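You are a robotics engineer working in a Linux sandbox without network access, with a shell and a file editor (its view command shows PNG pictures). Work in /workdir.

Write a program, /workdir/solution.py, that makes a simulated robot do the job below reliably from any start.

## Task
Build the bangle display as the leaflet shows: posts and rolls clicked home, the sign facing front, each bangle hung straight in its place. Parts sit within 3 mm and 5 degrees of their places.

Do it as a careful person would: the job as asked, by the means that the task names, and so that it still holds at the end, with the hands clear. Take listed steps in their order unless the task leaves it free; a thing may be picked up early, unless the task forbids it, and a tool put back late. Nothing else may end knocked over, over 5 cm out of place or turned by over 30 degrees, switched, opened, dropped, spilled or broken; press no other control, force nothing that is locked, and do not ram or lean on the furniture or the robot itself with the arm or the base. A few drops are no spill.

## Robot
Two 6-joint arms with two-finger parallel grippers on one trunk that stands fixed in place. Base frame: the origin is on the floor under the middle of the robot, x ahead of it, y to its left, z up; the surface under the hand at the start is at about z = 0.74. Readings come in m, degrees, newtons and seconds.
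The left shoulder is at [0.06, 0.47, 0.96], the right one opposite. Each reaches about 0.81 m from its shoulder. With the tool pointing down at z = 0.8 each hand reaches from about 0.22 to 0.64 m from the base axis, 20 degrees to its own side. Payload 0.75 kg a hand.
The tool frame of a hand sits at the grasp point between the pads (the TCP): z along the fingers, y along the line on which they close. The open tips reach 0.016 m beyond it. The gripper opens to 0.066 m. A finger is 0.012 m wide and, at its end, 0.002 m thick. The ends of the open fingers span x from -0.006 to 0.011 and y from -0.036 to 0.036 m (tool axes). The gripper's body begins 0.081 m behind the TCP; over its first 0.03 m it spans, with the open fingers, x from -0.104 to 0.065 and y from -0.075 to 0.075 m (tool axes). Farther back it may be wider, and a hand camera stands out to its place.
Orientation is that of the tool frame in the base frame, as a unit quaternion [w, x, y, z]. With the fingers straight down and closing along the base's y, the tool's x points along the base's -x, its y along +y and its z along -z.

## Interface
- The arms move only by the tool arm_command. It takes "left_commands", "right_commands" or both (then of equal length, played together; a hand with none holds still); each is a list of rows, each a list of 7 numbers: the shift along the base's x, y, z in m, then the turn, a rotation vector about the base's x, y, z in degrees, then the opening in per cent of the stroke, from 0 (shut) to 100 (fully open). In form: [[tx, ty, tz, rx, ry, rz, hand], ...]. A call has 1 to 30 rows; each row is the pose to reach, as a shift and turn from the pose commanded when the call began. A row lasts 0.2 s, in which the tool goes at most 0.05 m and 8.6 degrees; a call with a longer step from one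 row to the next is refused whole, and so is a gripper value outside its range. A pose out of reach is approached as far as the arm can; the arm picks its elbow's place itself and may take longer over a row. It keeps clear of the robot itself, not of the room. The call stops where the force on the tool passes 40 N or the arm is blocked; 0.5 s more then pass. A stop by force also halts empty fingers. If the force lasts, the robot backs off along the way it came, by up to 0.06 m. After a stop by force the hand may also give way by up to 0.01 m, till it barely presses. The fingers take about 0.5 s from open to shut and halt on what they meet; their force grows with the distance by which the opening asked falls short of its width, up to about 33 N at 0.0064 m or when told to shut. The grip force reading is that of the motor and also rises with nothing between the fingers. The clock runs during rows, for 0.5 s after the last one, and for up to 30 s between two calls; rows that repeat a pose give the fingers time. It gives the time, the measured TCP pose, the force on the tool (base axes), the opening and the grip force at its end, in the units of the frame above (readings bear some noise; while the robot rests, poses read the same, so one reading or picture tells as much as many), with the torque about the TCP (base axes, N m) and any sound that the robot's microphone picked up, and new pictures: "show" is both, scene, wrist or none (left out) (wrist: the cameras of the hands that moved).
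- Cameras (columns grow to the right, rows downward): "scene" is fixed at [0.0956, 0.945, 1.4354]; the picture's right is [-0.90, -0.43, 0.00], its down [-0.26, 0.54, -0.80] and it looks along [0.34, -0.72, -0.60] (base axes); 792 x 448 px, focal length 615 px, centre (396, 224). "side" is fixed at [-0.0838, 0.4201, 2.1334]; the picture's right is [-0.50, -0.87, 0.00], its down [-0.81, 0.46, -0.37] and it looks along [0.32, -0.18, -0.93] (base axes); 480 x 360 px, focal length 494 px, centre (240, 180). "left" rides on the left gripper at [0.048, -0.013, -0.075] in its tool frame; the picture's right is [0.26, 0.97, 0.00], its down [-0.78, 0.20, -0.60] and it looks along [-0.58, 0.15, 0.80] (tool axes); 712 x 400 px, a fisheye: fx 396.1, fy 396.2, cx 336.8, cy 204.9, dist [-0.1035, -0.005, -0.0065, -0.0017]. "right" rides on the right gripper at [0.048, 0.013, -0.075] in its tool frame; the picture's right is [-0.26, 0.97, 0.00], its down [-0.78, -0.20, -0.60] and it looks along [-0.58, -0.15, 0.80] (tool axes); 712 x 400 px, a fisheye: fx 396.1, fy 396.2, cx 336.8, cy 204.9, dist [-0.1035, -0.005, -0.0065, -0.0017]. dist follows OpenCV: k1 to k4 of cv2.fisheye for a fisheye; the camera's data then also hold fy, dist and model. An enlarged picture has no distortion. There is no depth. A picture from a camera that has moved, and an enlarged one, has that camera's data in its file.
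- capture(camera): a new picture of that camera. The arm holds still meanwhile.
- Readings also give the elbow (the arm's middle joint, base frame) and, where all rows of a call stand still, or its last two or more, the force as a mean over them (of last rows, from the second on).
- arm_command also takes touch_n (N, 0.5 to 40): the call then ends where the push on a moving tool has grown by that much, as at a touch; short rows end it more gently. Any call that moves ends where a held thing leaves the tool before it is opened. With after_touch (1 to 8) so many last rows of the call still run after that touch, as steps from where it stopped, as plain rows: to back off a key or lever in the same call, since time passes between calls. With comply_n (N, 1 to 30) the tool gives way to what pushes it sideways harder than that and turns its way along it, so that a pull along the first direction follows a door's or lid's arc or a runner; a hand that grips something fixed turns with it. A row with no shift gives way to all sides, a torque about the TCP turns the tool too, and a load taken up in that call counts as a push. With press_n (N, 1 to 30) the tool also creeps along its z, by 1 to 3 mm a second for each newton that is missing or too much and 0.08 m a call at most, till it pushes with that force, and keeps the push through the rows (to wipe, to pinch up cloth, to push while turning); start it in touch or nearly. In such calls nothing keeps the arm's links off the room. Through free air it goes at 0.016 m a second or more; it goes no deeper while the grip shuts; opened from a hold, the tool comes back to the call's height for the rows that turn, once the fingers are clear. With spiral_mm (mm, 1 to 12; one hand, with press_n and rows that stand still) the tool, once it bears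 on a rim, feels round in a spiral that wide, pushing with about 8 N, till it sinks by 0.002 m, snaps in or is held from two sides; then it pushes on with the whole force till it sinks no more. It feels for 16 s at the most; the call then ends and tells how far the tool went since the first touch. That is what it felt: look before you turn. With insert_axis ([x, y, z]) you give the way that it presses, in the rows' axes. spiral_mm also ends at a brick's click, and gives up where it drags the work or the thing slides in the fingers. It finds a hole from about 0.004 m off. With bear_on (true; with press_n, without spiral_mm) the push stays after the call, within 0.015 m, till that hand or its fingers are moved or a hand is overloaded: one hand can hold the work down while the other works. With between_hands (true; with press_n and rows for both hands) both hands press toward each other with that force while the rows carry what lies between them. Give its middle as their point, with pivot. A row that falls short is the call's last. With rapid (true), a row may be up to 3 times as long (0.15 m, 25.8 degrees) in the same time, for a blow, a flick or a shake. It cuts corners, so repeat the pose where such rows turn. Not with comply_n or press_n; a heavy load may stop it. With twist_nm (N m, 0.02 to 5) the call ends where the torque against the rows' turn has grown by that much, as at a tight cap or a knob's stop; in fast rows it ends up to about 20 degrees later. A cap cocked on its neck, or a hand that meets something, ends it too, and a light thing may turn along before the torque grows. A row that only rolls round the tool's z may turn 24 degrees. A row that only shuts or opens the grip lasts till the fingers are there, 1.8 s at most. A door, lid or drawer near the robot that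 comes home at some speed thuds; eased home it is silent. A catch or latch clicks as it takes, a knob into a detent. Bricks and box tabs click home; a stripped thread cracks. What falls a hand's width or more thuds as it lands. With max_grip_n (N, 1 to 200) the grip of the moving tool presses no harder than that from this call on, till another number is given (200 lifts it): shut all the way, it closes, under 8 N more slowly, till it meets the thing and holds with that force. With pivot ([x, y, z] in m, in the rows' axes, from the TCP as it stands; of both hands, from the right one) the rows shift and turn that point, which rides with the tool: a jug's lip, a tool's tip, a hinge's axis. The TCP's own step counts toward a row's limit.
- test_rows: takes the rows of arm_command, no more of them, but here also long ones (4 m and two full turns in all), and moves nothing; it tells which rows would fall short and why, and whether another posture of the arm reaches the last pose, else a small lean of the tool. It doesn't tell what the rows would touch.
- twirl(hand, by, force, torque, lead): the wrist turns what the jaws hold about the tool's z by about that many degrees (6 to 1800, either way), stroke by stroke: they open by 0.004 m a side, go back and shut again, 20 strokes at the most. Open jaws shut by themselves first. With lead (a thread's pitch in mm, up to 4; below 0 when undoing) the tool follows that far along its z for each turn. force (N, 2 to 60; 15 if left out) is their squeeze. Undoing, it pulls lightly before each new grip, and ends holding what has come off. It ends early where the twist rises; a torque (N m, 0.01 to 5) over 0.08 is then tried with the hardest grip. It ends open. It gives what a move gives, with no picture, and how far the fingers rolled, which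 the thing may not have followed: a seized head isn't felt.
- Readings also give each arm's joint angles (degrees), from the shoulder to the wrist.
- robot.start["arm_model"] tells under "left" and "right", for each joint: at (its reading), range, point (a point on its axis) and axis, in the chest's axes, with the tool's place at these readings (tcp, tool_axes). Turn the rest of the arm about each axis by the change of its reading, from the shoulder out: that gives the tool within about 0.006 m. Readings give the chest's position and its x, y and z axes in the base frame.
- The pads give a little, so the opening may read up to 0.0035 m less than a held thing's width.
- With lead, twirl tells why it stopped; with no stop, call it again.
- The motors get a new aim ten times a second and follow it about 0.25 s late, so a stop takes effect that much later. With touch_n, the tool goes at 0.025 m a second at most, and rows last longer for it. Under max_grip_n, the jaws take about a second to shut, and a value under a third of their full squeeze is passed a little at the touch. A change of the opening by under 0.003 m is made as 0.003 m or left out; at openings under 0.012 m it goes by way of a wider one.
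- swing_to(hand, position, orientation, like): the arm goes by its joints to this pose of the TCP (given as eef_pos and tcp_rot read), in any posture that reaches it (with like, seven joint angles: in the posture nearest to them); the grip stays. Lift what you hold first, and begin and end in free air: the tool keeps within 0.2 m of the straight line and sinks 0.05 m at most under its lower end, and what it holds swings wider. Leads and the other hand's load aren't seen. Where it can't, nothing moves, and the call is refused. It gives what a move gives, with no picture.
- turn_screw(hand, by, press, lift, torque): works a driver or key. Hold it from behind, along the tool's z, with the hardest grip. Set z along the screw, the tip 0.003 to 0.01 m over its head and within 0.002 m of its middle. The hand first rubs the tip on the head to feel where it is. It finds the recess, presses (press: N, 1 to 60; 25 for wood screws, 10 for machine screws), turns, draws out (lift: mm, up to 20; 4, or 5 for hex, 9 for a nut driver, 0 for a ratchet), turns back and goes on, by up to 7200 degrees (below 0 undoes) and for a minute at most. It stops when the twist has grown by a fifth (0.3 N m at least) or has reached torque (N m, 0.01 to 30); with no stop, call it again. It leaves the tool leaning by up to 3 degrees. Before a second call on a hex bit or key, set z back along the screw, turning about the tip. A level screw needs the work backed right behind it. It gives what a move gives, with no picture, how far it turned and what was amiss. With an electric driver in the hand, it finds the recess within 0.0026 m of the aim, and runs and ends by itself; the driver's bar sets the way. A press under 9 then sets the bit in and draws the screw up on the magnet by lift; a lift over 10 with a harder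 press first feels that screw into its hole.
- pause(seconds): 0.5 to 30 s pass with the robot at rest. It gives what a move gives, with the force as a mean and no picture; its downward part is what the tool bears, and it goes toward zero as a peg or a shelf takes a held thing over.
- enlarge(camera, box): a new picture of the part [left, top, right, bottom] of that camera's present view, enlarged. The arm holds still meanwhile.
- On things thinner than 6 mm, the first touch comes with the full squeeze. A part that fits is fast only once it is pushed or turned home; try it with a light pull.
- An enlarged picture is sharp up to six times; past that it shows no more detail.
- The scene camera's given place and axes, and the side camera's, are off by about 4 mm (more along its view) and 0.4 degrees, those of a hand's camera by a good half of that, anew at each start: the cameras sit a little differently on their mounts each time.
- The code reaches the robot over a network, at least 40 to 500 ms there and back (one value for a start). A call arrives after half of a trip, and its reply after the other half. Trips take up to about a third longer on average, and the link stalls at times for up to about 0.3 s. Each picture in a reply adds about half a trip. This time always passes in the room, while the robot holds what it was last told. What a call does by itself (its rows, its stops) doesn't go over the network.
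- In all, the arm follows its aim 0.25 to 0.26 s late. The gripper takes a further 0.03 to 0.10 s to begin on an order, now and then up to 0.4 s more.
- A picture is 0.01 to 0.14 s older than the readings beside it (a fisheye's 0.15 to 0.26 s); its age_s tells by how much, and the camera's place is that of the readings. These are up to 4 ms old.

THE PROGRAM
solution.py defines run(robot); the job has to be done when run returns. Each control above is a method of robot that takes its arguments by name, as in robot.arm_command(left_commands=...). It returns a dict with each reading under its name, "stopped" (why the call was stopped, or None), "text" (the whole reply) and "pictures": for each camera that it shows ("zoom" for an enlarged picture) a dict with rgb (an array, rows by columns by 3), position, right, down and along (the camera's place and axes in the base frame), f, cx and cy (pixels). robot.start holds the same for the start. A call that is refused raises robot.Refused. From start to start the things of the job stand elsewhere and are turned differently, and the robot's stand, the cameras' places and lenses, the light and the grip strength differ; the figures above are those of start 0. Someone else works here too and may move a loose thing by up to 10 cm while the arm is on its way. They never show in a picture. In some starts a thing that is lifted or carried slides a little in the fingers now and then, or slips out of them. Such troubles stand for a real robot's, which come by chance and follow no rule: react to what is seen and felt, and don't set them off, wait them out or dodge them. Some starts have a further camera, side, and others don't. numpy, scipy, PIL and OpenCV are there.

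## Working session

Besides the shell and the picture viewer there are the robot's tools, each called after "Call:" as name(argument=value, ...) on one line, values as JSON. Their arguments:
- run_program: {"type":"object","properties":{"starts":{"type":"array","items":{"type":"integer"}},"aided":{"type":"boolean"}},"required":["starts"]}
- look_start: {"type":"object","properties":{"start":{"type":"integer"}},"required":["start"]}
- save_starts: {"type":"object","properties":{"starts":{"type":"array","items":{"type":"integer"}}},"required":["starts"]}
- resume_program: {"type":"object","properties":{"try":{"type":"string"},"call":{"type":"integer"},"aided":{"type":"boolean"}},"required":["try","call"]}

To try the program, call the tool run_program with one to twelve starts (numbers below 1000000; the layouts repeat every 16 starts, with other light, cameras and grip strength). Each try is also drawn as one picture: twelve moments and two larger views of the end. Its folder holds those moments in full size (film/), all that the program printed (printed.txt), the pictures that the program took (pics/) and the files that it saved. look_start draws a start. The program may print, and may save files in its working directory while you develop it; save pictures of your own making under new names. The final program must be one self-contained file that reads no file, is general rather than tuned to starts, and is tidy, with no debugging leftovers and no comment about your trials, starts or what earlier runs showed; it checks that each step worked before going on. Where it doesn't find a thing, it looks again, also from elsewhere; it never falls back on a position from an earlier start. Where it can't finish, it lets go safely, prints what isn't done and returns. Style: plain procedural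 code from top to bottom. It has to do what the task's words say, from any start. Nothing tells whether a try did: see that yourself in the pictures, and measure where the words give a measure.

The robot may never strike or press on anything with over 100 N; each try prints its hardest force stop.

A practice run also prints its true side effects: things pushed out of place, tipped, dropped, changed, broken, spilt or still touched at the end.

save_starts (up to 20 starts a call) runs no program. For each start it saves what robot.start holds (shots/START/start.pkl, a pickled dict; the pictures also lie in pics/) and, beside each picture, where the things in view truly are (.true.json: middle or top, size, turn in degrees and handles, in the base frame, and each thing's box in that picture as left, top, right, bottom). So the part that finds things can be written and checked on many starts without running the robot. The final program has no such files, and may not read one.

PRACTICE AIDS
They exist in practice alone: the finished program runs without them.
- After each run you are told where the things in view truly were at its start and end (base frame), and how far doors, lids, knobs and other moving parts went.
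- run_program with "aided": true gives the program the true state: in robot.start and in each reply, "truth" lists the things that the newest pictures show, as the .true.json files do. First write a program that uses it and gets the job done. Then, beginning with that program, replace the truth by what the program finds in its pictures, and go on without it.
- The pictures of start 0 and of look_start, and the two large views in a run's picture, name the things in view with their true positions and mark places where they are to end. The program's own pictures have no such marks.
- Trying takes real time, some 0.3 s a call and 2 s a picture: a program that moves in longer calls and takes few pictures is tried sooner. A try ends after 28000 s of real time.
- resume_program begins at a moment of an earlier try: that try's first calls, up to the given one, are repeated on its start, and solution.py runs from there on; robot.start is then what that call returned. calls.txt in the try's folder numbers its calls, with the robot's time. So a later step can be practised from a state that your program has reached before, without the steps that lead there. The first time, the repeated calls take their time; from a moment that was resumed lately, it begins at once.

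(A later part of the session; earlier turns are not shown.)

```bash
cd /workdir && cat src/f_find.py
```

```text
# ---------------------------------------------------------------- looking

def camera(hand, q=None):
    return tool(hand, q) @ ARM[hand]["mount"]


def camera_pose(picture):
    R = np.column_stack([picture["right"], picture["down"], picture["along"]])
    return pose(Rotation.from_matrix(R).as_matrix(), picture["position"])


def dress(picture, hand):
    """Adds to a hand camera's picture its pose, its colour layers and what hides the room in it."""
    picture = dict(picture, hand=hand, q=ARM[hand]["q"], T=camera(hand), screens=arm_things(OTHER[hand]))
    STATE[hand, "table"] = prepare(picture, STATE.get((hand, "table")))
    picture["free"] = unhidden(picture, hand_things(tool(hand), ARM[hand]["width"])[1:], 0.02)
    if "dist" in picture:
        rows, columns = np.indices(picture["free"].shape)
        picture["free"][np.hypot(columns - picture["cx"], rows - picture["cy"]) > 0.9 * picture["f"]] = 0
        if ARM[hand]["width"] > OPEN - 0.003:
            STATE[hand, "lens"] = dict(picture, T=pose())
    return picture


def look(robot, hand, points=None):
    """A picture from the hand's camera: whole, or enlarged round the points."""
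    if points is None:
        return dress(robot.capture(camera=hand)["pictures"][hand], hand)
    lens = STATE[hand, "lens"]
    pixels, size = project(lens, carry(inverse(camera(hand)), points)), np.array(lens["free"].shape[::-1])
    half = np.clip(np.ptp(pixels, axis=0).max() / 2 + 35, 90, size[1] / 2)
    middle = np.clip((pixels.min(0) + pixels.max(0)) / 2, half, size - half)
    reply = robot.enlarge(camera=hand, box=[int(v) for v in (*(middle - half), *(middle + half))])
    return dress(reply["pictures"]["zoom"], hand)


def loose(*left_out):
    return [(SHAPES[name], T) for name, T in PLACES.items() if name not in BUILT and name not in left_out]


def error_levers(hand, q):
    """How the camera's pose against the plinth follows from the errors of both arms and of the plinth's pose."""
    T = camera(hand, q)
    eye, H, k = T[:3, 3], np.zeros((6, 39)), 18 * (hand == "right")
    H[:, k:k + 6] = levers(hand, q, eye)
    H[:, k + 6:k + 12] = np.eye(6)
    H[:3, k + 9:k + 12] = np.cross(np.eye(3), eye - SHOULDER[hand]).T
    H[:3, k + 12:k + 15] = H[3:, k + 15:k + 18] = T[:3, :3]
    H[:, 36:] = -np.eye(6)[:, [0, 1, 5]]
    H[:3, 38] = -np.cross(Z, eye - PLACES["plinth"][:3, 3])
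    return H, H[:, k:k + 6] @ np.diag(PLAY ** 2) @ H[:, k:k + 6].T + spread(0.0006, 0.1 * DEG)


def sighting(picture, group, slack):
    """Fits the group to a picture whose pose is as unsure as the calibration and that slack make it."""
    H, noise = error_levers(picture["hand"], picture["q"])
    return fit([picture], group, loose(), H @ STATE["doubt"] @ H.T + noise + slack, picture["T"][:3, 3])


def anchor(picture):
    """Takes the picture's true pose from the display that it shows, and improves the calibration by it."""
    hand, group = picture["hand"], [(SHAPES[name], PLACES[name]) for name in BUILT]
    picture["T"] = camera(hand, picture["q"])
    for slack in (spread(0.001, 0.2 * DEG), spread(0.006, 1.2 * DEG)):
        motion, share, left = sighting(picture, group, slack)
        if share > 0.55:
            break
    else:
        return False
    H, noise = error_levers(hand, picture["q"])
    noise = noise + 3 * left
    miss = twist_between(picture["T"], inverse(motion) @ picture["T"])
    if miss @ np.linalg.solve(H @ STATE["doubt"] @ H.T + noise, miss) > 40:
        STATE["doubt"][36:, 36:] += np.diag([0.005, 0.005, 2 * DEG]) ** 2
    gain = STATE["doubt"] @ H.T @ np.linalg.inv(H @ STATE["doubt"] @ H.T + noise)
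    STATE["doubt"] = STATE["doubt"] - gain @ H @ STATE["doubt"]
    errors = gain @ miss
    for (each, arm), error in zip(ARM.items(), errors[:36].reshape(2, 18)):
        arm["offsets"] = arm["offsets"] + error[:6]
        arm["base"] = twisted(arm["base"], error[6:12], SHOULDER[each])
        arm["mount"] = arm["mount"] @ pose(turn(error[15:]), error[12:15])
        if arm["held"]:
            PLACES[arm["held"]] = tool(each) @ inverse(arm["grasp"])
    nudge = twisted(pose(), np.r_[errors[36:38], 0, 0, 0, errors[38]], PLACES["plinth"][:3, 3])
    for name in BUILT:
        PLACES[name] = nudge @ PLACES[name]
    picture["T"] = nudge @ inverse(motion) @ picture["T"]
    return True


def marks_of(name):
    """Some points spread over a thing, in its own frame."""
    beads = BEADS[name][:, :3]
    if name == "plinth":
        return np.array([(x, y, 25) for x in (-68, -20, 45, 68) for y in (-83, 0, 83)]) * MM
    if name == "sign":
        return np.array([(x, y, z) for x in (-7, 0) for y in (-38, -13, 13, 38) for z in (2, 20, 38)]) * MM
    return beads[np.linspace(0, len(beads) - 1, min(len(beads), 16)).astype(int)]


def view_point(hand, names, before):
    """Cost and posture from which the hand's camera sees the things best, from another side than before."""
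    marks = [carry(PLACES[name], marks_of(name)) for name in names]
    middle = 0.65 * marks[0].mean(0) + 0.35 * marks[-1].mean(0)
    count, lens = 5000, STATE[hand, "lens"]
    ways = about(2, RANDOM.uniform(0, 2 * np.pi, count)) @ about(1, RANDOM.uniform(12, 72, count) * DEG) @ Z
    spots = np.c_[RANDOM.uniform(-0.15, 0.15, count) + 0.03 * SIDE[hand], RANDOM.uniform(-0.22, 0.05, count), np.ones(count)]
    R = axes(RANDOM.normal(size=(count, 3)), -ways) @ np.swapaxes(axes(Y, spots), 1, 2)
    eyes = pose(R, middle + ways * RANDOM.uniform(0.19, 0.33, (count, 1)))
    q = np.r_[postures(hand, eyes @ inverse(ARM[hand]["mount"])).reshape(-1, 6), ARM[hand]["q"][None]]
    eyes = np.r_[np.repeat(eyes, 2, 0), camera(hand)[None]]
    ways, far = unit(eyes[:, :3, 3] - middle), np.linalg.norm(eyes[:, :3, 3] - middle, axis=1)
    travel = np.linalg.norm((q - ARM[hand]["q"]) * TRAVEL, axis=1)
    cost = 0.4 * strain(q) + 1.2 * np.nan_to_num(travel) + 0.3 * (travel > 0) + 7 * far + 9 * (far > 0.36)
    cost += 1.5 * ramp(ways[:, 2], 0.8, 1) + 1.5 * ramp(-ways[:, 2], -0.5, -0.3)
    for picture in before:
        cost += 5 * ramp(abs(ways @ unit(picture["T"][:3, 3] - middle)), 0.3, 0.95)
    live = np.argsort(cost)[:900]
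    live = live[np.isfinite(cost[live])]
    things = room() + arm_things(OTHER[hand])
    for ahead in STATE["lane"] if ARM[OTHER[hand]]["held"] else []:
        things += arm_things(OTHER[hand], ahead)
    live = live[np.minimum(*arm_clearance(hand, q[live], OPEN, things)) > 0.026][:400]
    if not len(live):
        return np.inf, None
    for name, points, weight in zip(names, marks, (9, 4)):
        inside = sample(lens["free"], project(lens, carry(inverse(eyes[live]), points))) > 0.5
        hiding = room(name) + arm_things(OTHER[hand]) + ([(SHAPES[name], PLACES[name])] if name == "sign" else [])
        seen = in_sight(np.repeat(eyes[live, :3, 3], len(points), 0), np.tile(points, (len(live), 1)), hiding,
                        -0.0062 if name == "sign" else 0.0).reshape(inside.shape)
        cost[live] += weight * (1 - (seen & inside).mean(1))
        if name == "sign":
            cost[live] += 3 * ramp(-abs(ways[live] @ PLACES[name][:3, 0]), -0.5, -0.2)
    best = live[cost[live].argmin()]
    return cost[best], q[best]


def close_look(robot, hands, names, before):
    """Brings the best placed of the hands to a good view of the things and takes an enlarged picture."""
    _, q, hand = min((view_point(hand, names, before) + (hand,) for hand in hands), key=score)
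    if q is None:
        raise Setback(f"no view of the {names[0]}")
    if abs(q - ARM[hand]["q"]).max() > 0 or ARM[hand]["opening"] < OPEN:
        go(robot, hand, q, OPEN)
    return look(robot, hand, np.concatenate([carry(PLACES[name], marks_of(name)) for name in names]))


# ---------------------------------------------------------------- finding things

AREA = np.array([(0.17, -0.65), (0.92, 0.75)])    # the corners of the table's part in which things are sought
AKIN = {"cream": "marble", "marble": "cream", "wood": "orange", "orange": "wood", "purple": "pink", "pink": "purple"}


def corners_of(name):
    return np.concatenate([shape["centre"] + shape["half"] * [(i, j, k) for i in (-1, 1) for j in (-1, 1) for k in (-1, 1)]
                           for shape in SHAPES[name] if shape["kind"] != "hole"])


def middle_of(name):
    return (corners_of(name).min(0) + corners_of(name).max(0)) / 2


def rests(name):
    """The ways in which a thing can rest on a flat top, centred over the origin."""
    side, edge = about(1, 90 * DEG), about(0, 90 * DEG)
    turns = {"bangle": [edge], "post": [side, edge], "roll": [np.eye(3), side], "sign": [np.eye(3), side]}
    for R in turns.get(kind_of(name), [np.eye(3)]):
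        corners = corners_of(name) @ R.T
        low, high = corners.min(0), corners.max(0)
        yield pose(R, -np.r_[(low + high)[:2] / 2, low[2]]), high - low


def probes(name, rest):
    """Points within a thing, and which of them lie in its main shape."""
    if name == "leaflet":
        points = [(-0.096 + 0.5 * z, y, z) for y in np.linspace(-0.2, 0.2, 7) for z in (0.008, 0.05, 0.12, 0.2)]
        return np.array(points), np.ones(len(points), bool)
    sets = []
    for shape in SHAPES[name]:
        if shape["kind"] != "hole":
            points = beads_in([shape])[:, :3]
            sets.append(points[::len(points) // 20 + 1])
        if shape["kind"] == "solid":
            rim = np.unique(np.r_[shape["a"], shape["b"]], axis=0)
            rim = rim[::len(rim) // 12 + 1]
            sets[-1] = np.r_[sets[-1], rim - (rim - shape["centre"]) / shape["half"] * 0.002]
    points = np.concatenate(sets)
    return carry(rest, points), np.arange(len(points)) < len(sets[0])


def surround(name, size):
    """Pairs of points (low, high) just beside a thing that rests on the table."""
    if name == "leaflet":
        beside = [(-0.11, y, 0) for y in np.linspace(-0.2, 0.2, 8)]
        return np.array([beside + [(x, y, 0) for x in (-0.1, -0.08, -0.06) for y in (-0.225, 0.225)]] * 2)
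    if kind_of(name) == "bangle":
        beside = np.concatenate([about(2, np.arange(n) * 2 * np.pi / n) @ X * r for r, n in ((0.02, 6), (0.047, 14))])
    else:
        (a, b), run = size[:2] / 2 + 0.006, np.linspace(-0.7, 0.7, 5)
        beside = np.array([p for s in (-1, 1) for t in run for p in ((s * a, t * b, 0), (t * a, s * b, 0))])
    return np.array([beside, beside + size[2] * Z])


def likeness(name, views, within, beside, T):
    """How well the thing's colours, and the table beside it, fit at each pose in the views (picture, free pixels)."""
    own, (points, main) = SHAPES[name][0]["colour"], within
    sums = np.zeros((4, len(T)))
    for picture, free in views:
        pixels = project(picture, carry(T, points))
        seen, like = sample(free, pixels), sample(layer(picture, own), pixels)
        like[:, ~main] = np.maximum(0.6 * like, sample(layer(picture, "wood"), pixels))[:, ~main]
        sums[:2] += [(seen * like).mean(1), seen.mean(1)]
        if len(beside):
            low, high = (project(picture, carry(T, level)) for level in beside)
            seen = np.minimum(sample(free, low), sample(free, high))
            odd = np.minimum(*(np.maximum(sample(layer(picture, own), p), 0.5 - 0.5 * sample(layer(picture, "table"), p))
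                               for p in (low, high)))
            sums[2:] += [(seen * odd).mean(1), seen.mean(1)]
    if len(beside):
        return sums[0] / (sums[1] + 0.15) - (sums[2] + 0.04) / (sums[3] + 0.15)
    return sums[0] / (sums[1] + 0.5) - ramp(-carry(T, points)[..., 2].min(1), 0.002 - TABLE, 0.02 - TABLE)


def views_for(name, pictures):
    """Each picture with the pixels that tell about the thing: no other thing covers them, or none of its colour."""
    own = SHAPES[name][0]["colour"]
    others = [(SHAPES[other], T) for other, T in PLACES.items() if other not in (name, "leaflet")]
    alike = [([shape for shape in shapes if shape.get("colour") in (own, AKIN.get(own))], T) for shapes, T in others]
    alike += [(STAND, pose())] + [(SHAPES[other], PLACES[other]) for other in {"leaflet"} & set(PLACES) - {name}]
    return [(picture, picture["free"] * unhidden(picture, alike + picture["screens"], 0.006)
             * np.maximum(unhidden(picture, others, 0.006), layer(picture, own))) for picture in pictures]


def evolve(merit_of, T, step, rounds):
    """The best merit and pose that a random search finds from these poses on."""
    for shrink in np.geomspace(1, 0.08, rounds):
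        best = T[np.argsort(-merit_of(T))[:30]]
        many, twists = np.repeat(best, 16, 0), RANDOM.normal(size=(480, 6)) * step * shrink
        T = np.r_[best, pose(turn(twists[:, 3:]) @ many[:, :3, :3], many[:, :3, 3] + twists[:, :3])]
    merit = merit_of(T)
    return merit.max(), T[merit.argmax()]


def colour_votes(name, views, spots):
    """For each spot, in how many of the views it shows the thing's colour, and in how many it shows at all."""
    votes = np.zeros((2, len(spots)))
    for picture, free in views:
        pixels = project(picture, spots.reshape(-1, 300, 3))
        seen = sample(free, pixels).ravel() > 0.5
        votes += [seen & (sample(layer(picture, SHAPES[name][0]["colour"]), pixels).ravel() > 0.5), seen]
    return votes


def tries_at(seeds, points, R):
    """Poses with these turns that lay one of the points on one of the seeds."""
    inner = points[RANDOM.integers(len(points), size=len(R))]
    return pose(R, seeds[RANDOM.integers(len(seeds), size=len(R))] - (R @ inner[..., None])[..., 0])


def search(name, pictures):
    """For each way of resting on the table, the likeness and pose at which the pictures show the thing; the best first."""
    views, found = views_for(name, pictures), []
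    spots = RANDOM.uniform((*AREA[0], TABLE + 0.008), (*AREA[1], TABLE + 0.008), (90000, 3))
    seeds = spots[colour_votes(name, views, spots)[0] > 0]
    for rest, size in rests(name) if len(seeds) > 2 else []:
        within, beside = probes(name, rest), surround(name, size)
        T = tries_at(seeds, within[0], about(2, RANDOM.uniform(0, 2 * np.pi, 2500)))
        T[:, 2, 3] = TABLE
        step = np.array([size[:2].max() / 12, size[:2].max() / 12, 0, 0, 0, 0.15])
        merit, T = evolve(lambda T: likeness(name, views, within, beside, T), T, step, 6)
        found.append((merit, T @ rest))
    return sorted((each for each in found if each[0] > 0.3), key=lambda each: -each[0])


def search_freely(name, pictures):
    """The same for a thing that may lie, lean or hang in any way; this takes views from two sides."""
    views, rest = views_for(name, pictures), shift(*-middle_of(name))
    spots = np.r_[RANDOM.uniform((*AREA[0], TABLE), (*AREA[1], TABLE + 0.04), (150000, 3)),
                  RANDOM.uniform((-0.14, -0.16, 0), (0.14, 0.16, 0.24), (150000, 3)) + PLACES["plinth"][:3, 3]]
    shown, seen = colour_votes(name, views, spots)
    seeds, within = spots[(shown > 1) & (shown > 0.6 * seen)], probes(name, rest)
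    if len(seeds) < 3:
        return []
    step = np.repeat([0.006, 0.2], 3)
    found = [evolve(lambda T: likeness(name, views, within, [], T), tries_at(seeds, within[0], random_turns(3000)), step, 14)
             for _ in range(3)]
    return sorted(((merit, T @ rest) for merit, T in found if merit > 0.35), key=lambda each: -each[0])


def reversals(name, T):
    """The poses with nearly the same outline as this one."""
    lines = {"plinth": [Z], "post": [X], "sign": [X, Y, Z]}.get(kind_of(name), [])
    return [T] + [T @ twisted(pose(), np.r_[0, 0, 0, line * np.pi], middle_of(name)) for line in lines]


def lettering(picture, T):
    """How well the sign's face toward the camera agrees with this pose: letters high on its front, a blank back."""
    facing = -unit(picture["T"][:3, 3] - carry(T, 0.02 * Z)) @ T[:3, 0]
    bands = []
    for heights in (range(23, 33), range(7, 17)):
        points = carry(T, np.array([(-6.1 * np.sign(facing), y, z) for y in range(-32, 33) for z in heights]) * MM)
        pixels = project(picture, points)
        seen = in_sight(picture["T"][:3, 3], points, room("sign") + picture["screens"], 0.002)
        seen &= sample(picture["free"], pixels).ravel() > 0.5
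        light = sample(picture["lab"], pixels)[seen, 0, 0]
        bands.append(np.mean(light > np.percentile(light, 25) + 12) if seen.sum() > 100 else 0)
    if abs(facing) < 0.15:
        return 0.0
    return bands[0] - bands[1] if facing > 0 else 0.1 - max(bands)


def agreement(name, pictures, T):
    """The share of the thing's points in sight that show its colour."""
    shape = SHAPES[name][0]
    points, votes = carry(T, beads_in([shape])[:, :3]), []
    for picture in pictures:
        pixels = project(picture, points)
        seen = in_sight(picture["T"][:3, 3], points, room(name) + picture["screens"], 0.001)
        seen &= sample(picture["free"], pixels).ravel() > 0.5
        like = cv2.dilate(layer(picture, shape["colour"], 0.2), np.ones((5, 5)))
        votes += list(sample(like, pixels).ravel()[seen])
    return np.mean(votes) if len(votes) > 2 else 0.0


def refine(name, pictures, T, doubt):
    """The share of the thing's outline that the pictures show near this pose, and its pose there."""
    middle = carry(T, BEADS[name][:, :3].mean(0))
    motion, share, _ = fit(pictures, [(SHAPES[name], T)], room(name), doubt, middle)
    return share * ramp(agreement(name, pictures, motion @ T), 0.3, 0.7), motion @ T


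def refine_widely(name, pictures, T, doubt):
    """The same, with a wider search where the first one shows little."""
    found = [refine(name, pictures, T, doubt)]
    for wider in (4, 12):
        if max(found, key=score)[0] < 0.75:
            found.append(refine(name, pictures, refine(name, pictures, T, doubt * wider)[1], doubt))
    return max(found, key=score)


def right_way(name, pictures, T):
    """Of the poses with this outline, the one that the pictures bear out, and whether they leave no doubt."""
    poses, votes = reversals(name, T), []
    if len(poses) == 1:
        return T, True
    for U in poses:
        fits = [(picture, *refine(name, [picture], U, spread(0.002, DEG))) for picture in pictures]
        votes.append(sum(lettering(picture, V) + 0.03 * V[2, 2] if name == "sign" else share for picture, share, V in fits))
    return poses[np.argmax(votes)], np.diff(np.sort(votes))[-1] > 0.045


def flat(metres, radians):
    """The doubt in the pose of a thing that rests on a flat top."""
    return np.diag([metres, metres, 0.002, DEG, DEG, radians]) ** 2


def look_round(robot):
    """Pictures from high over the table, each aimed at what has been seen least."""
    pictures = []
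    for hand, side in SIDE.items():
        park(robot, OTHER[hand])
        spots = np.array([(x, side * y, TABLE) for x in np.linspace(0.21, 0.8, 12) for y in np.linspace(-0.16, 0.52, 12)])
        wanted = 1.3 - ramp(spots[:, 0], 0.5, 0.8)
        for _ in range(4):
            x, y, heading, lean = RANDOM.uniform((0.24, 0, -120, -35), (0.52, 0.45, 120, 20), (500, 4)).T
            q = postures(hand, pose(about(2, heading * DEG) @ about(1, np.pi - lean * DEG), np.c_[x, side * y, 0 * x + 1.07]))
            q = q[strain(q) < 1.2]
            gap, height = arm_clearance(hand, q, OPEN, room() + arm_things(OTHER[hand]))
            q, lens = q[(gap > 0.028) & (height > 0.29)], STATE[hand, "lens"]
            local = carry(inverse(camera(hand, q)), spots)
            sees = sample(lens["free"], project(lens, local)) * ramp(-np.linalg.norm(local, axis=2), -0.8, -0.5)
            best = np.argmax(sees @ wanted / wanted.sum() - 0.12 * np.linalg.norm((q - ARM[hand]["q"]) * TRAVEL, axis=1))
            go(robot, hand, q[best], OPEN)
            pictures.append(look(robot, hand))
            wanted *= 1 - 0.75 * sees[best]
    return pictures


def find_plinth(pictures):
    """Finds the plinth by its outline and sockets, and moves all that is built on it along."""
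    before = {name: PLACES.pop(name) for name in BUILT if name in PLACES}
    choices = []
    for picture in pictures:
        for _, T in search("plinth", [picture]):
            for PLACES["plinth"] in reversals("plinth", T):
                motion, share, _ = sighting(picture, [(SHAPES["plinth"], PLACES["plinth"])], spread(0.004, DEG))
                choices.append((share, PLACES.pop("plinth"), picture))
    PLACES.update(before)
    share, T, picture = max(choices, key=score, default=(0, None, None))
    if share < (0.5 if before else 0.7):
        return False
    if before:
        T = min(reversals("plinth", T), key=lambda U: apart(U, before["plinth"])[1])
    PLACES.update({name: T @ inverse(before["plinth"]) @ place for name, place in before.items()}, plinth=T)
    STATE["doubt"][36:, 36:] += np.diag([0.02, 0.02, 5 * DEG]) ** 2
    return anchor(picture)


def place_pictures(pictures):
    """Calibrates on the pictures that show the display, and tells whether some do."""
    anchored = sum(anchor(picture) for picture in pictures) if "plinth" in PLACES else 0
    for picture in pictures:
        picture["T"] = camera(picture["hand"], picture["q"])
    return anchored > 1


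def find_missing(pictures, freely):
    for name in SHAPES:
        if name not in PLACES:
            found = search(name, pictures)
            if freely and name in STEPS and max(found, key=score, default=[0])[0] < 0.5:
                found = search_freely(name, pictures) + found
            for _, T in found[:1]:
                PLACES[name] = T


def survey(robot):
    """Finds the plinth, calibrates both arms on it, and finds all else that is not where it was."""
    for _ in range(3):
        pictures = look_round(robot)
        if place_pictures(pictures) or find_plinth(pictures) and place_pictures(pictures):
            for name in [name for name in STEPS if name in PLACES and name not in BUILT]:
                if agreement(name, pictures, PLACES[name]) < 0.4:
                    del PLACES[name]
            find_missing(pictures, STATE["part"] is not None)
            if len(PLACES) == len(SHAPES):
                return
    if "plinth" not in PLACES:
        raise Setback("the plinth is not to be found")


def locate(robot, name):
    """Finds out exactly how a loose part lies, looking again from elsewhere until that is beyond doubt."""
    pictures = []
    for _ in range(5):
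        if name not in PLACES:
            break
        picture = close_look(robot, SIDE, [name], pictures[-2:])
        pictures.append(picture)
        anchor(picture)
        fits = [refine(name, [picture], T, flat(0.004, 3 * DEG)) for _, T in search(name, [picture])]
        if len(pictures) > 1 and max(fits, key=score, default=[0])[0] < 0.8:
            fits += [refine_widely(name, pictures[-3:], T, spread(0.003, 4 * DEG))
                     for _, T in search_freely(name, pictures[-3:]) + [(0, PLACES[name])]]
        share, T = max(fits, key=score, default=(0, None))
        if share > 0.8 - 0.07 * len(pictures):
            PLACES[name], sure = right_way(name, pictures[-3:], T)
            if sure or len(pictures) > 2:
                return
        elif agreement(name, [picture], PLACES[name]) < 0.3:
            wider = search(name, [look(robot, picture["hand"])])
            if wider and wider[0][0] > 0.45:
                PLACES[name], pictures = wider[0][1], []
    PLACES.pop(name, None)
    raise Setback(f"the {name} is not to be found")


def observe(robot, name, hands, doubt):
    """Measures a part's pose against the display from two sides."""
    holder, pictures, anchored = holder_of(name), [], []
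    for _ in range(5):
        picture = close_look(robot, hands, [name, STEPS[name][0]], pictures[-1:] if len(anchored) > 1 else pictures)
        pictures.append(picture)
        if anchor(picture):
            anchored.append((picture, inverse(PLACES["plinth"]) @ picture["T"], ARM[holder or "left"]["q"]))
        if len(anchored) < 2:
            continue
        steady = [dict(each, T=(tool(holder) @ inverse(tool(holder, q)) if holder else pose()) @ PLACES["plinth"] @ T)
                  for each, T, q in anchored]
        share, T = refine_widely(name, steady, PLACES[name], doubt)
        if share > 0.6:
            turned, sure = right_way(name, steady, T)
            PLACES[name] = turned if sure else T
            if holder:
                ARM[holder]["grasp"] = inverse(PLACES[name]) @ tool(holder)
            return
    raise Setback(f"the {name} is not seen where it should be")
```

```bash
cd /workdir && cat src/g_job.py
```

```text
# ---------------------------------------------------------------- taking and passing parts

def close_on(robot, hand, name, grasp, width, doubt):
    """From the standoff: makes sure where the part is, goes in and grips it."""
    arm, other = ARM[hand], ARM[OTHER[hand]]
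    share, T = refine_widely(name, [look(robot, hand)], PLACES[name], doubt)
    if share < 0.55:
        raise Setback(f"the {name} is not where it was")
    target = T @ grasp
    if other["held"]:
        seen = inverse(T) @ tool(OTHER[hand])
        if clearance(*hand_beads(grasp[None], width + 0.022), hand_things(seen, other["width"]))[0] < -0.002:
            other["grasp"] = seen
            raise Setback(f"the {name} has shifted in the fingers")
    glide(robot, hand, backed(target, 0.025), opening=width + 0.022)
    ease(robot, hand, target, target[:3, 2], 0.0014, 0.007)
    grip(robot, hand, 0)
    if not width - 0.005 < arm["width"] < width + 0.0025:
        raise Setback(f"the grip missed the {name}")
    arm.update(held=name, grasp=grasp)
    other["held"] = None


def let_go(robot, hand):
    """Opens the fingers a little and draws them back."""
    arm = ARM[hand]
    arm["held"] = None
    grip(robot, hand, arm["width"] + 0.016)
    glide(robot, hand, backed(tool(hand), STANDOFF), 0.005)


def take_out(robot, hand, offsets):
    start = tool(hand)
    for offset in offsets:
        glide(robot, hand, moved(start, offset))


def pick(robot, name):
    hand, grasp, width, q = choose_pick(name)
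    offsets = way_out(name)
    park(robot, OTHER[hand])
    go(robot, hand, q, OPEN)
    close_on(robot, hand, name, grasp, width, flat(0.003, 2 * DEG))
    take_out(robot, hand, offsets)


def pass_on(robot, name):
    giver = holder_of(name)
    taker = OTHER[giver]
    grasp, width, ours, theirs = choose_pass(name, giver)
    park(robot, taker)
    go(robot, giver, ours)
    go(robot, taker, posture(taker, backed(PLACES[name] @ grasp, STANDOFF), theirs), OPEN)
    close_on(robot, taker, name, grasp, width, spread(0.003, 3 * DEG))
    let_go(robot, giver)
    park(robot, giver)


def set_down(robot, name):
    """Lays the held part on a free spot of the table, as flat as the grasp allows."""
    hand = holder_of(name)
    arm, count = ARM[hand], 6000
    spots = RANDOM.uniform((-0.12, 0.17, 0), (0.03, 0.36, 0), (count, 3)) * [1, SIDE[hand], 0] + PLACES["plinth"][:3, 3]
    T = pose(random_turns(count), spots)
    beads = carry(T @ inverse(arm["grasp"]), BEADS[name][:, :3])
    fingers, radii = hand_beads(T, arm["width"] + 0.016)
    rise = TABLE + 0.003 - np.minimum((beads[..., 2] - BEADS[name][:, 3]).min(1), (fingers[..., 2] - radii).min(1))
    T = moved(T, rise[:, None] * Z)
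    cost, q = lane_postures(hand, np.stack([moved(T, LIFT * Z), T, backed(T, STANDOFF)], 1))
    cost += 300 * (beads[..., 2].max(1) + rise)
    for k in np.argsort(cost)[:400]:
        if np.isfinite(cost[k]) and arm_clearance(hand, q[k], OPEN, room(name), (name, arm["grasp"]))[0].min() > 0.022:
            park(robot, OTHER[hand])
            go(robot, hand, q[k, 0])
            glide(robot, hand, T[k], 0.005)
            return let_go(robot, hand)
    raise Setback(f"no room to lay the {name} down")


# ---------------------------------------------------------------- putting parts in their places

def hover(robot, hand, T, within, short=0.0):
    """Brings the held part to a pose from above."""
    return ease(robot, hand, T, -Z, within, short, ARM[hand]["grasp"])


def bear(robot, hand, q, poses, forces, grasp):
    """Takes the part in that grasp along the poses, pressing it down with the forces."""
    path = [q]
    for T in poses:
        path.append(posture(hand, T @ grasp, path[-1]))
    forces = np.broadcast_to(forces, len(poses))
    pushes = [pressing(hand, p, T[:3, 3], -force * Z) for p, T, force in zip(path[1:], poses, forces)]
    play(robot, hand, [aim + push for aim, push in zip(led(hand, path)[1:], pushes + pushes[-1:])])
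    return path[-1]


def press(robot, hand, q, T, grasp, most, snaps):
    """Presses down at a pose, harder and harder, until there are more snaps or the fingers slide; then eases off."""
    for force in np.arange(4, most + 1, 2):
        if STATE["snaps"] > snaps or (tool(hand) @ inverse(grasp))[2, 3] < T[2, 3] - 0.005:
            break
        bear(robot, hand, q, [T] * 2, [force - 1, force], grasp)
    bear(robot, hand, q, [T] * 3, [force / 2, force / 4, 0], grasp)


def height_over_seat(name):
    return PLACES[name][2, 3] - seat(name)[2, 3]


def sight_in(robot, hand, name, T):
    """Holds the part at a pose against its seat, by what the other hand's camera sees."""
    for _ in range(4):
        hover(robot, hand, seat(name) @ T, 0.002)
        observe(robot, name, [OTHER[hand]], spread(0.003, 2.5 * DEG))
        metres, radians = apart(PLACES[name], seat(name) @ T)
        if radians > 45 * DEG:
            raise Setback(f"the {name} is held the wrong way round")
        if metres < 0.005 and radians < 3 * DEG:
            return


def slot_sign(robot, hand):
    """Leads the sign in by one corner: against the slot's back, then against its end, then upright and down."""
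    side = 1 if (tool(hand)[:3, 2] @ seat("sign")[:3, 1]) < 0 else -1
    sight_in(robot, hand, "sign", leaning(side, -2.5, -4, 28, 6, 7))
    stages = [(-2.5, -4, 17, 6, 7), (-2.5, -4, 12, 6, 7), (1.5, -4, 11, 6, 7), (1.2, -4, 9, 0, 7), (0, 1.5, 8, 0, 6),
              (0, 0.5, 5, 0, 0), (0, 0, 0, 0, 0)]
    q, grasp = hover(robot, hand, seat("sign") @ leaning(side, *stages[0]), 0.0009), ARM[hand]["grasp"]
    poses = [seat("sign") @ leaning(side, *stage)
             for a, b in zip(stages, stages[1:]) for stage in np.linspace(a, b, 8)[1:]]
    q = bear(robot, hand, q, poses, 2, grasp)
    q = wiggle(robot, hand, q, "sign", 0, 0.0025)
    bear(robot, hand, q, [seat("sign")] * 5, [4, 6, 6, 3, 0], grasp)


def wiggle(robot, hand, q, name, level, slack):
    """While the part stands more than the slack over that level, bears on it and feels round in a widening spiral."""
    for radius in np.array([0.7, 1.4, 2.1, 2.8, 3.5]) * MM:
        if height_over_seat(name) < level + slack:
            return q
        around = about(2, np.arange(10) * 36 * DEG) @ X
        poses = [seat(name) @ pose(about(2, 1.2 * DEG * y), (x * radius, y * radius, level)) for x, y, _ in around]
        q = bear(robot, hand, q, poses, 2, ARM[hand]["grasp"])
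    if height_over_seat(name) > level + slack:
        raise Setback(f"the {name} does not go in")
    return q


def push_on(robot, hand, name):
    """Sets a post in its socket or a roll on its post, and presses it home."""
    depth, snaps = 0.014 if kind_of(name) == "post" else 0.010, STATE["snaps"]
    sight_in(robot, hand, name, shift(0, 0, depth + 0.012))
    q, grasp = hover(robot, hand, seat(name) @ shift(0, 0, depth + 0.003), 0.0008), ARM[hand]["grasp"]
    q = bear(robot, hand, q, [seat(name) @ shift(0, 0, z) for z in np.linspace(depth + 0.002, depth - 0.007, 7)], 1, grasp)
    q = wiggle(robot, hand, q, name, depth - 0.007, 0.004)
    q = bear(robot, hand, q, [seat(name) @ shift(0, 0, z) for z in np.linspace(depth - 0.008, 0, 5)], 2, grasp)
    q = wiggle(robot, hand, q, name, 0, 0.0045)
    press(robot, hand, q, seat(name), grasp, 20, snaps)


def press_home(robot, name):
    """Presses a part that stands in its place home, with the shut fingertips on its top."""
    top, count, choices = shift(0, 0, corners_of(name)[:, 2].max()), 1500, []
    lean = RANDOM.uniform(-70, 70, count) * DEG
    R = about(2, RANDOM.uniform(0, 2 * np.pi, count)) @ about(1, np.pi + lean)
    tips = np.c_[np.where(R[:, 2, 0] < 0, FINGER[0, 2] - 1, FINGER[0, 1] + 1), 0 * lean, FINGER[0, 0] + 0 * lean] * MM
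    grasps = top @ pose(R, -(R @ tips[..., None])[..., 0])
    for hand in SIDE:
        cost, q = lane_postures(hand, np.stack([moved(PLACES[name] @ grasps, z * Z) for z in (0.035, 0)], 1))
        live = np.flatnonzero(np.isfinite(cost))
        if len(live):
            cost[live] += 2 * lean[live] ** 2 + 9 * (arm_clearance(hand, q[live, 1], OPEN, room(name))[0] < 0.012)
        choices.append((cost.min(), hand, grasps[cost.argmin()], q[cost.argmin(), 0]))
    cost, hand, grasp, q = min(choices, key=score)
    if cost > 9:
        raise Setback(f"no hand reaches the top of the {name}")
    park(robot, OTHER[hand])
    go(robot, hand, q, OPEN)
    picture = look(robot, hand)
    share, T = refine_widely(name, [picture], PLACES[name], spread(0.002, DEG))
    T, grasp = (T if share > 0.55 else PLACES[name]) @ top, inverse(top) @ grasp
    grip(robot, hand, 0)
    snaps = STATE["snaps"]
    q = ease(robot, hand, moved(T, 0.004 * Z), -Z, 0.0009, grasp=grasp)
    q = bear(robot, hand, q, [moved(T, z * Z) for z in np.linspace(0.003, -0.002, 4)], 1, grasp)
    press(robot, hand, q, moved(T, -0.002 * Z), grasp, 26, snaps)
    glide(robot, hand, moved(T, 0.035 * Z) @ grasp)
    park(robot, hand)


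def hang(robot, hand, name):
    """Threads a bangle on its roll and lowers it till it all but rests there."""
    way = lead_in(name)
    sight_in(robot, hand, name, way[0])
    glide(robot, hand, seat(name) @ way[0] @ ARM[hand]["grasp"], 0.006)
    glide(robot, hand, seat(name) @ way[2] @ ARM[hand]["grasp"], 0.006)
    sight_in(robot, hand, name, shift(0, 0, 0.006))
    hover(robot, hand, seat(name), 0.0008, 0.004)


def put(robot, name):
    """Takes the held part to its place, by way of the other hand where this one cannot, and lets it go."""
    for passes in range(4):
        hand = holder_of(name)
        arm = ARM[hand]
        cost, turns, q = rate(hand, name, seat(name), arm["grasp"][None], np.array([arm["width"]]), True)
        if cost[0] < PASSING + 4 * passes + 2:
            break
        pass_on(robot, name)
    else:
        raise Setback(f"the {name} cannot be brought to its place")
    arm["grasp"], STATE["lane"] = turns[0] @ arm["grasp"], q[0]
    park(robot, OTHER[hand])
    go(robot, hand, q[0, 0])
    if name == "sign":
        slot_sign(robot, hand)
    elif kind_of(name) == "bangle":
        hang(robot, hand, name)
    else:
        push_on(robot, hand, name)
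    let_go(robot, hand)
    park(robot, hand)
    PLACES[name] = seat(name)


# ---------------------------------------------------------------- the job

def sits(name, metres, degrees):
    """Whether a part is that close to its seat."""
    T, S = PLACES[name], seat(name)
    if kind_of(name) == "bangle":
        gap = np.linalg.norm(T[:3, 3] - S[:3, 3]), np.arccos(min(abs(T[:3, 1] @ S[:3, 1]), 1))
    else:
        gap = min((apart(T @ each, S) for each in likenesses(name)), key=lambda gap: gap[1])
    return gap[0] < metres and gap[1] < degrees * DEG


def is_home(name):
    """Whether as many fits have snapped as there are up to this part."""
    return name in FITS and STATE["snaps"] > FITS.index(name)


def press_all_home(robot, last):
    """Presses on the tops of the posts and rolls up to that one, as long as a snap is missing."""
    fits = FITS[:FITS.index(last) + 1]
    for name in fits[::-1]:
        if not is_home(last) and name not in [STEPS[each][0] for each in fits]:
            press_home(robot, name)
    if not is_home(last):
        raise Setback("a fit has not snapped home")


def build_in(robot, name):
    """Does whatever is left to do for a part, and checks how it sits."""
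    limits = (0.006, 8) if name in FITS else (0.0022, 3.5)
    if not holder_of(name) and not is_home(name):
        locate(robot, name)
        if not sits(name, *limits):
            pick(robot, name)
    if holder_of(name):
        put(robot, name)
    if is_home(name):
        PLACES[name] = seat(name)
    observe(robot, name, SIDE, spread(0.002, 2 * DEG))
    if not sits(name, *limits):
        raise Setback(f"the {name} sits badly")
    if name in FITS and not is_home(name):
        press_all_home(robot, name)
        observe(robot, name, SIDE, spread(0.002, 2 * DEG))
    BUILT.append(name)


def check_all(robot):
    """Looks once more at the parts that only rest in their places, and takes one that is off from those built."""
    press_all_home(robot, FITS[-1])
    for name in [name for name in STEPS if name not in FITS and name != BUILT[-1]]:
        BUILT.remove(name)
        STATE["part"] = name
        observe(robot, name, SIDE, spread(0.002, 2 * DEG))
        if not sits(name, 0.0026, 4.2):
            raise Setback(f"the {name} has shifted")
        BUILT.append(name)


def free_hands(robot, keep):
    """Takes both hands out into free air and parks the empty ones; a part is laid down unless it is to be kept."""
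    for hand in sorted(SIDE, key=lambda hand: ARM[hand]["held"] is not None):
        arm = ARM[hand]
        name = arm["held"]
        things = room(name) + arm_things(OTHER[hand])
        cramped = min(arm_clearance(hand, arm["q"][None], arm["width"], things, name and (name, arm["grasp"]))) < 0.012
        try:
            if name and not is_home(name):
                take_out(robot, hand, way_out(name) if cramped else [])
            elif cramped or name:
                let_go(robot, hand)
        except Setback as setback:
            print(f"Setback: {setback}.")
        if arm["held"] and not keep:
            set_down(robot, name)
        if not arm["held"]:
            park(robot, hand)


def begin(robot):
    for store in (ARM, PLACES, STATE):
        store.clear()
    BUILT[:] = ["plinth"]
    arm_doubt = np.repeat([1 * DEG, 3 * DEG, 0.008, 0.4 * DEG, 0.0025, 0.3 * DEG], 3)
    STATE.update(doubt=np.diag(np.r_[arm_doubt, arm_doubt, 0, 0, 0] ** 2), part=None, misses=0, snaps=0)
    for hand in SIDE:
        mount = inverse(read_tool(robot.start, hand)) @ camera_pose(robot.start["pictures"][hand])
        ARM[hand] = dict(offsets=np.zeros(6), base=pose(), mount=mount, trim=np.zeros(6), way=np.zeros(6),
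                         opening=OPEN, held=None, grasp=None, adrift=True)
    note(robot.start)
    for hand, arm in ARM.items():
        arm["aim"] = arm["q"] - sag(hand, arm["q"])
        dress(robot.start["pictures"][hand], hand)


def build(robot, troubled):
    """Goes through the steps in their order; after a setback it frees the hands, looks round and tries again."""
    for _ in range(25):
        try:
            if troubled:
                free_hands(robot, STATE["misses"] % 2 == 1)
                if not any(arm["held"] for arm in ARM.values()):
                    survey(robot)
            for name in STEPS:
                if name not in BUILT:
                    STATE.update(part=name, misses=STATE["misses"] * (STATE["part"] == name))
                    build_in(robot, name)
            check_all(robot)
            return
        except Setback as setback:
            print(f"Setback: {setback}.")
            STATE["misses"], troubled = STATE["misses"] + 1, True
            if STATE["misses"] > 9:
                return


def run(robot):
    begin(robot)
    build(robot, True)
    for _ in range(3):
        try:
            free_hands(robot, False)
            break
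        except Setback as setback:
            print(f"Setback: {setback}.")
    undone = [name for name in STEPS if name not in BUILT]
    print("Not done: " + ", ".join(undone) + "." if undone else "The display is built.")
```

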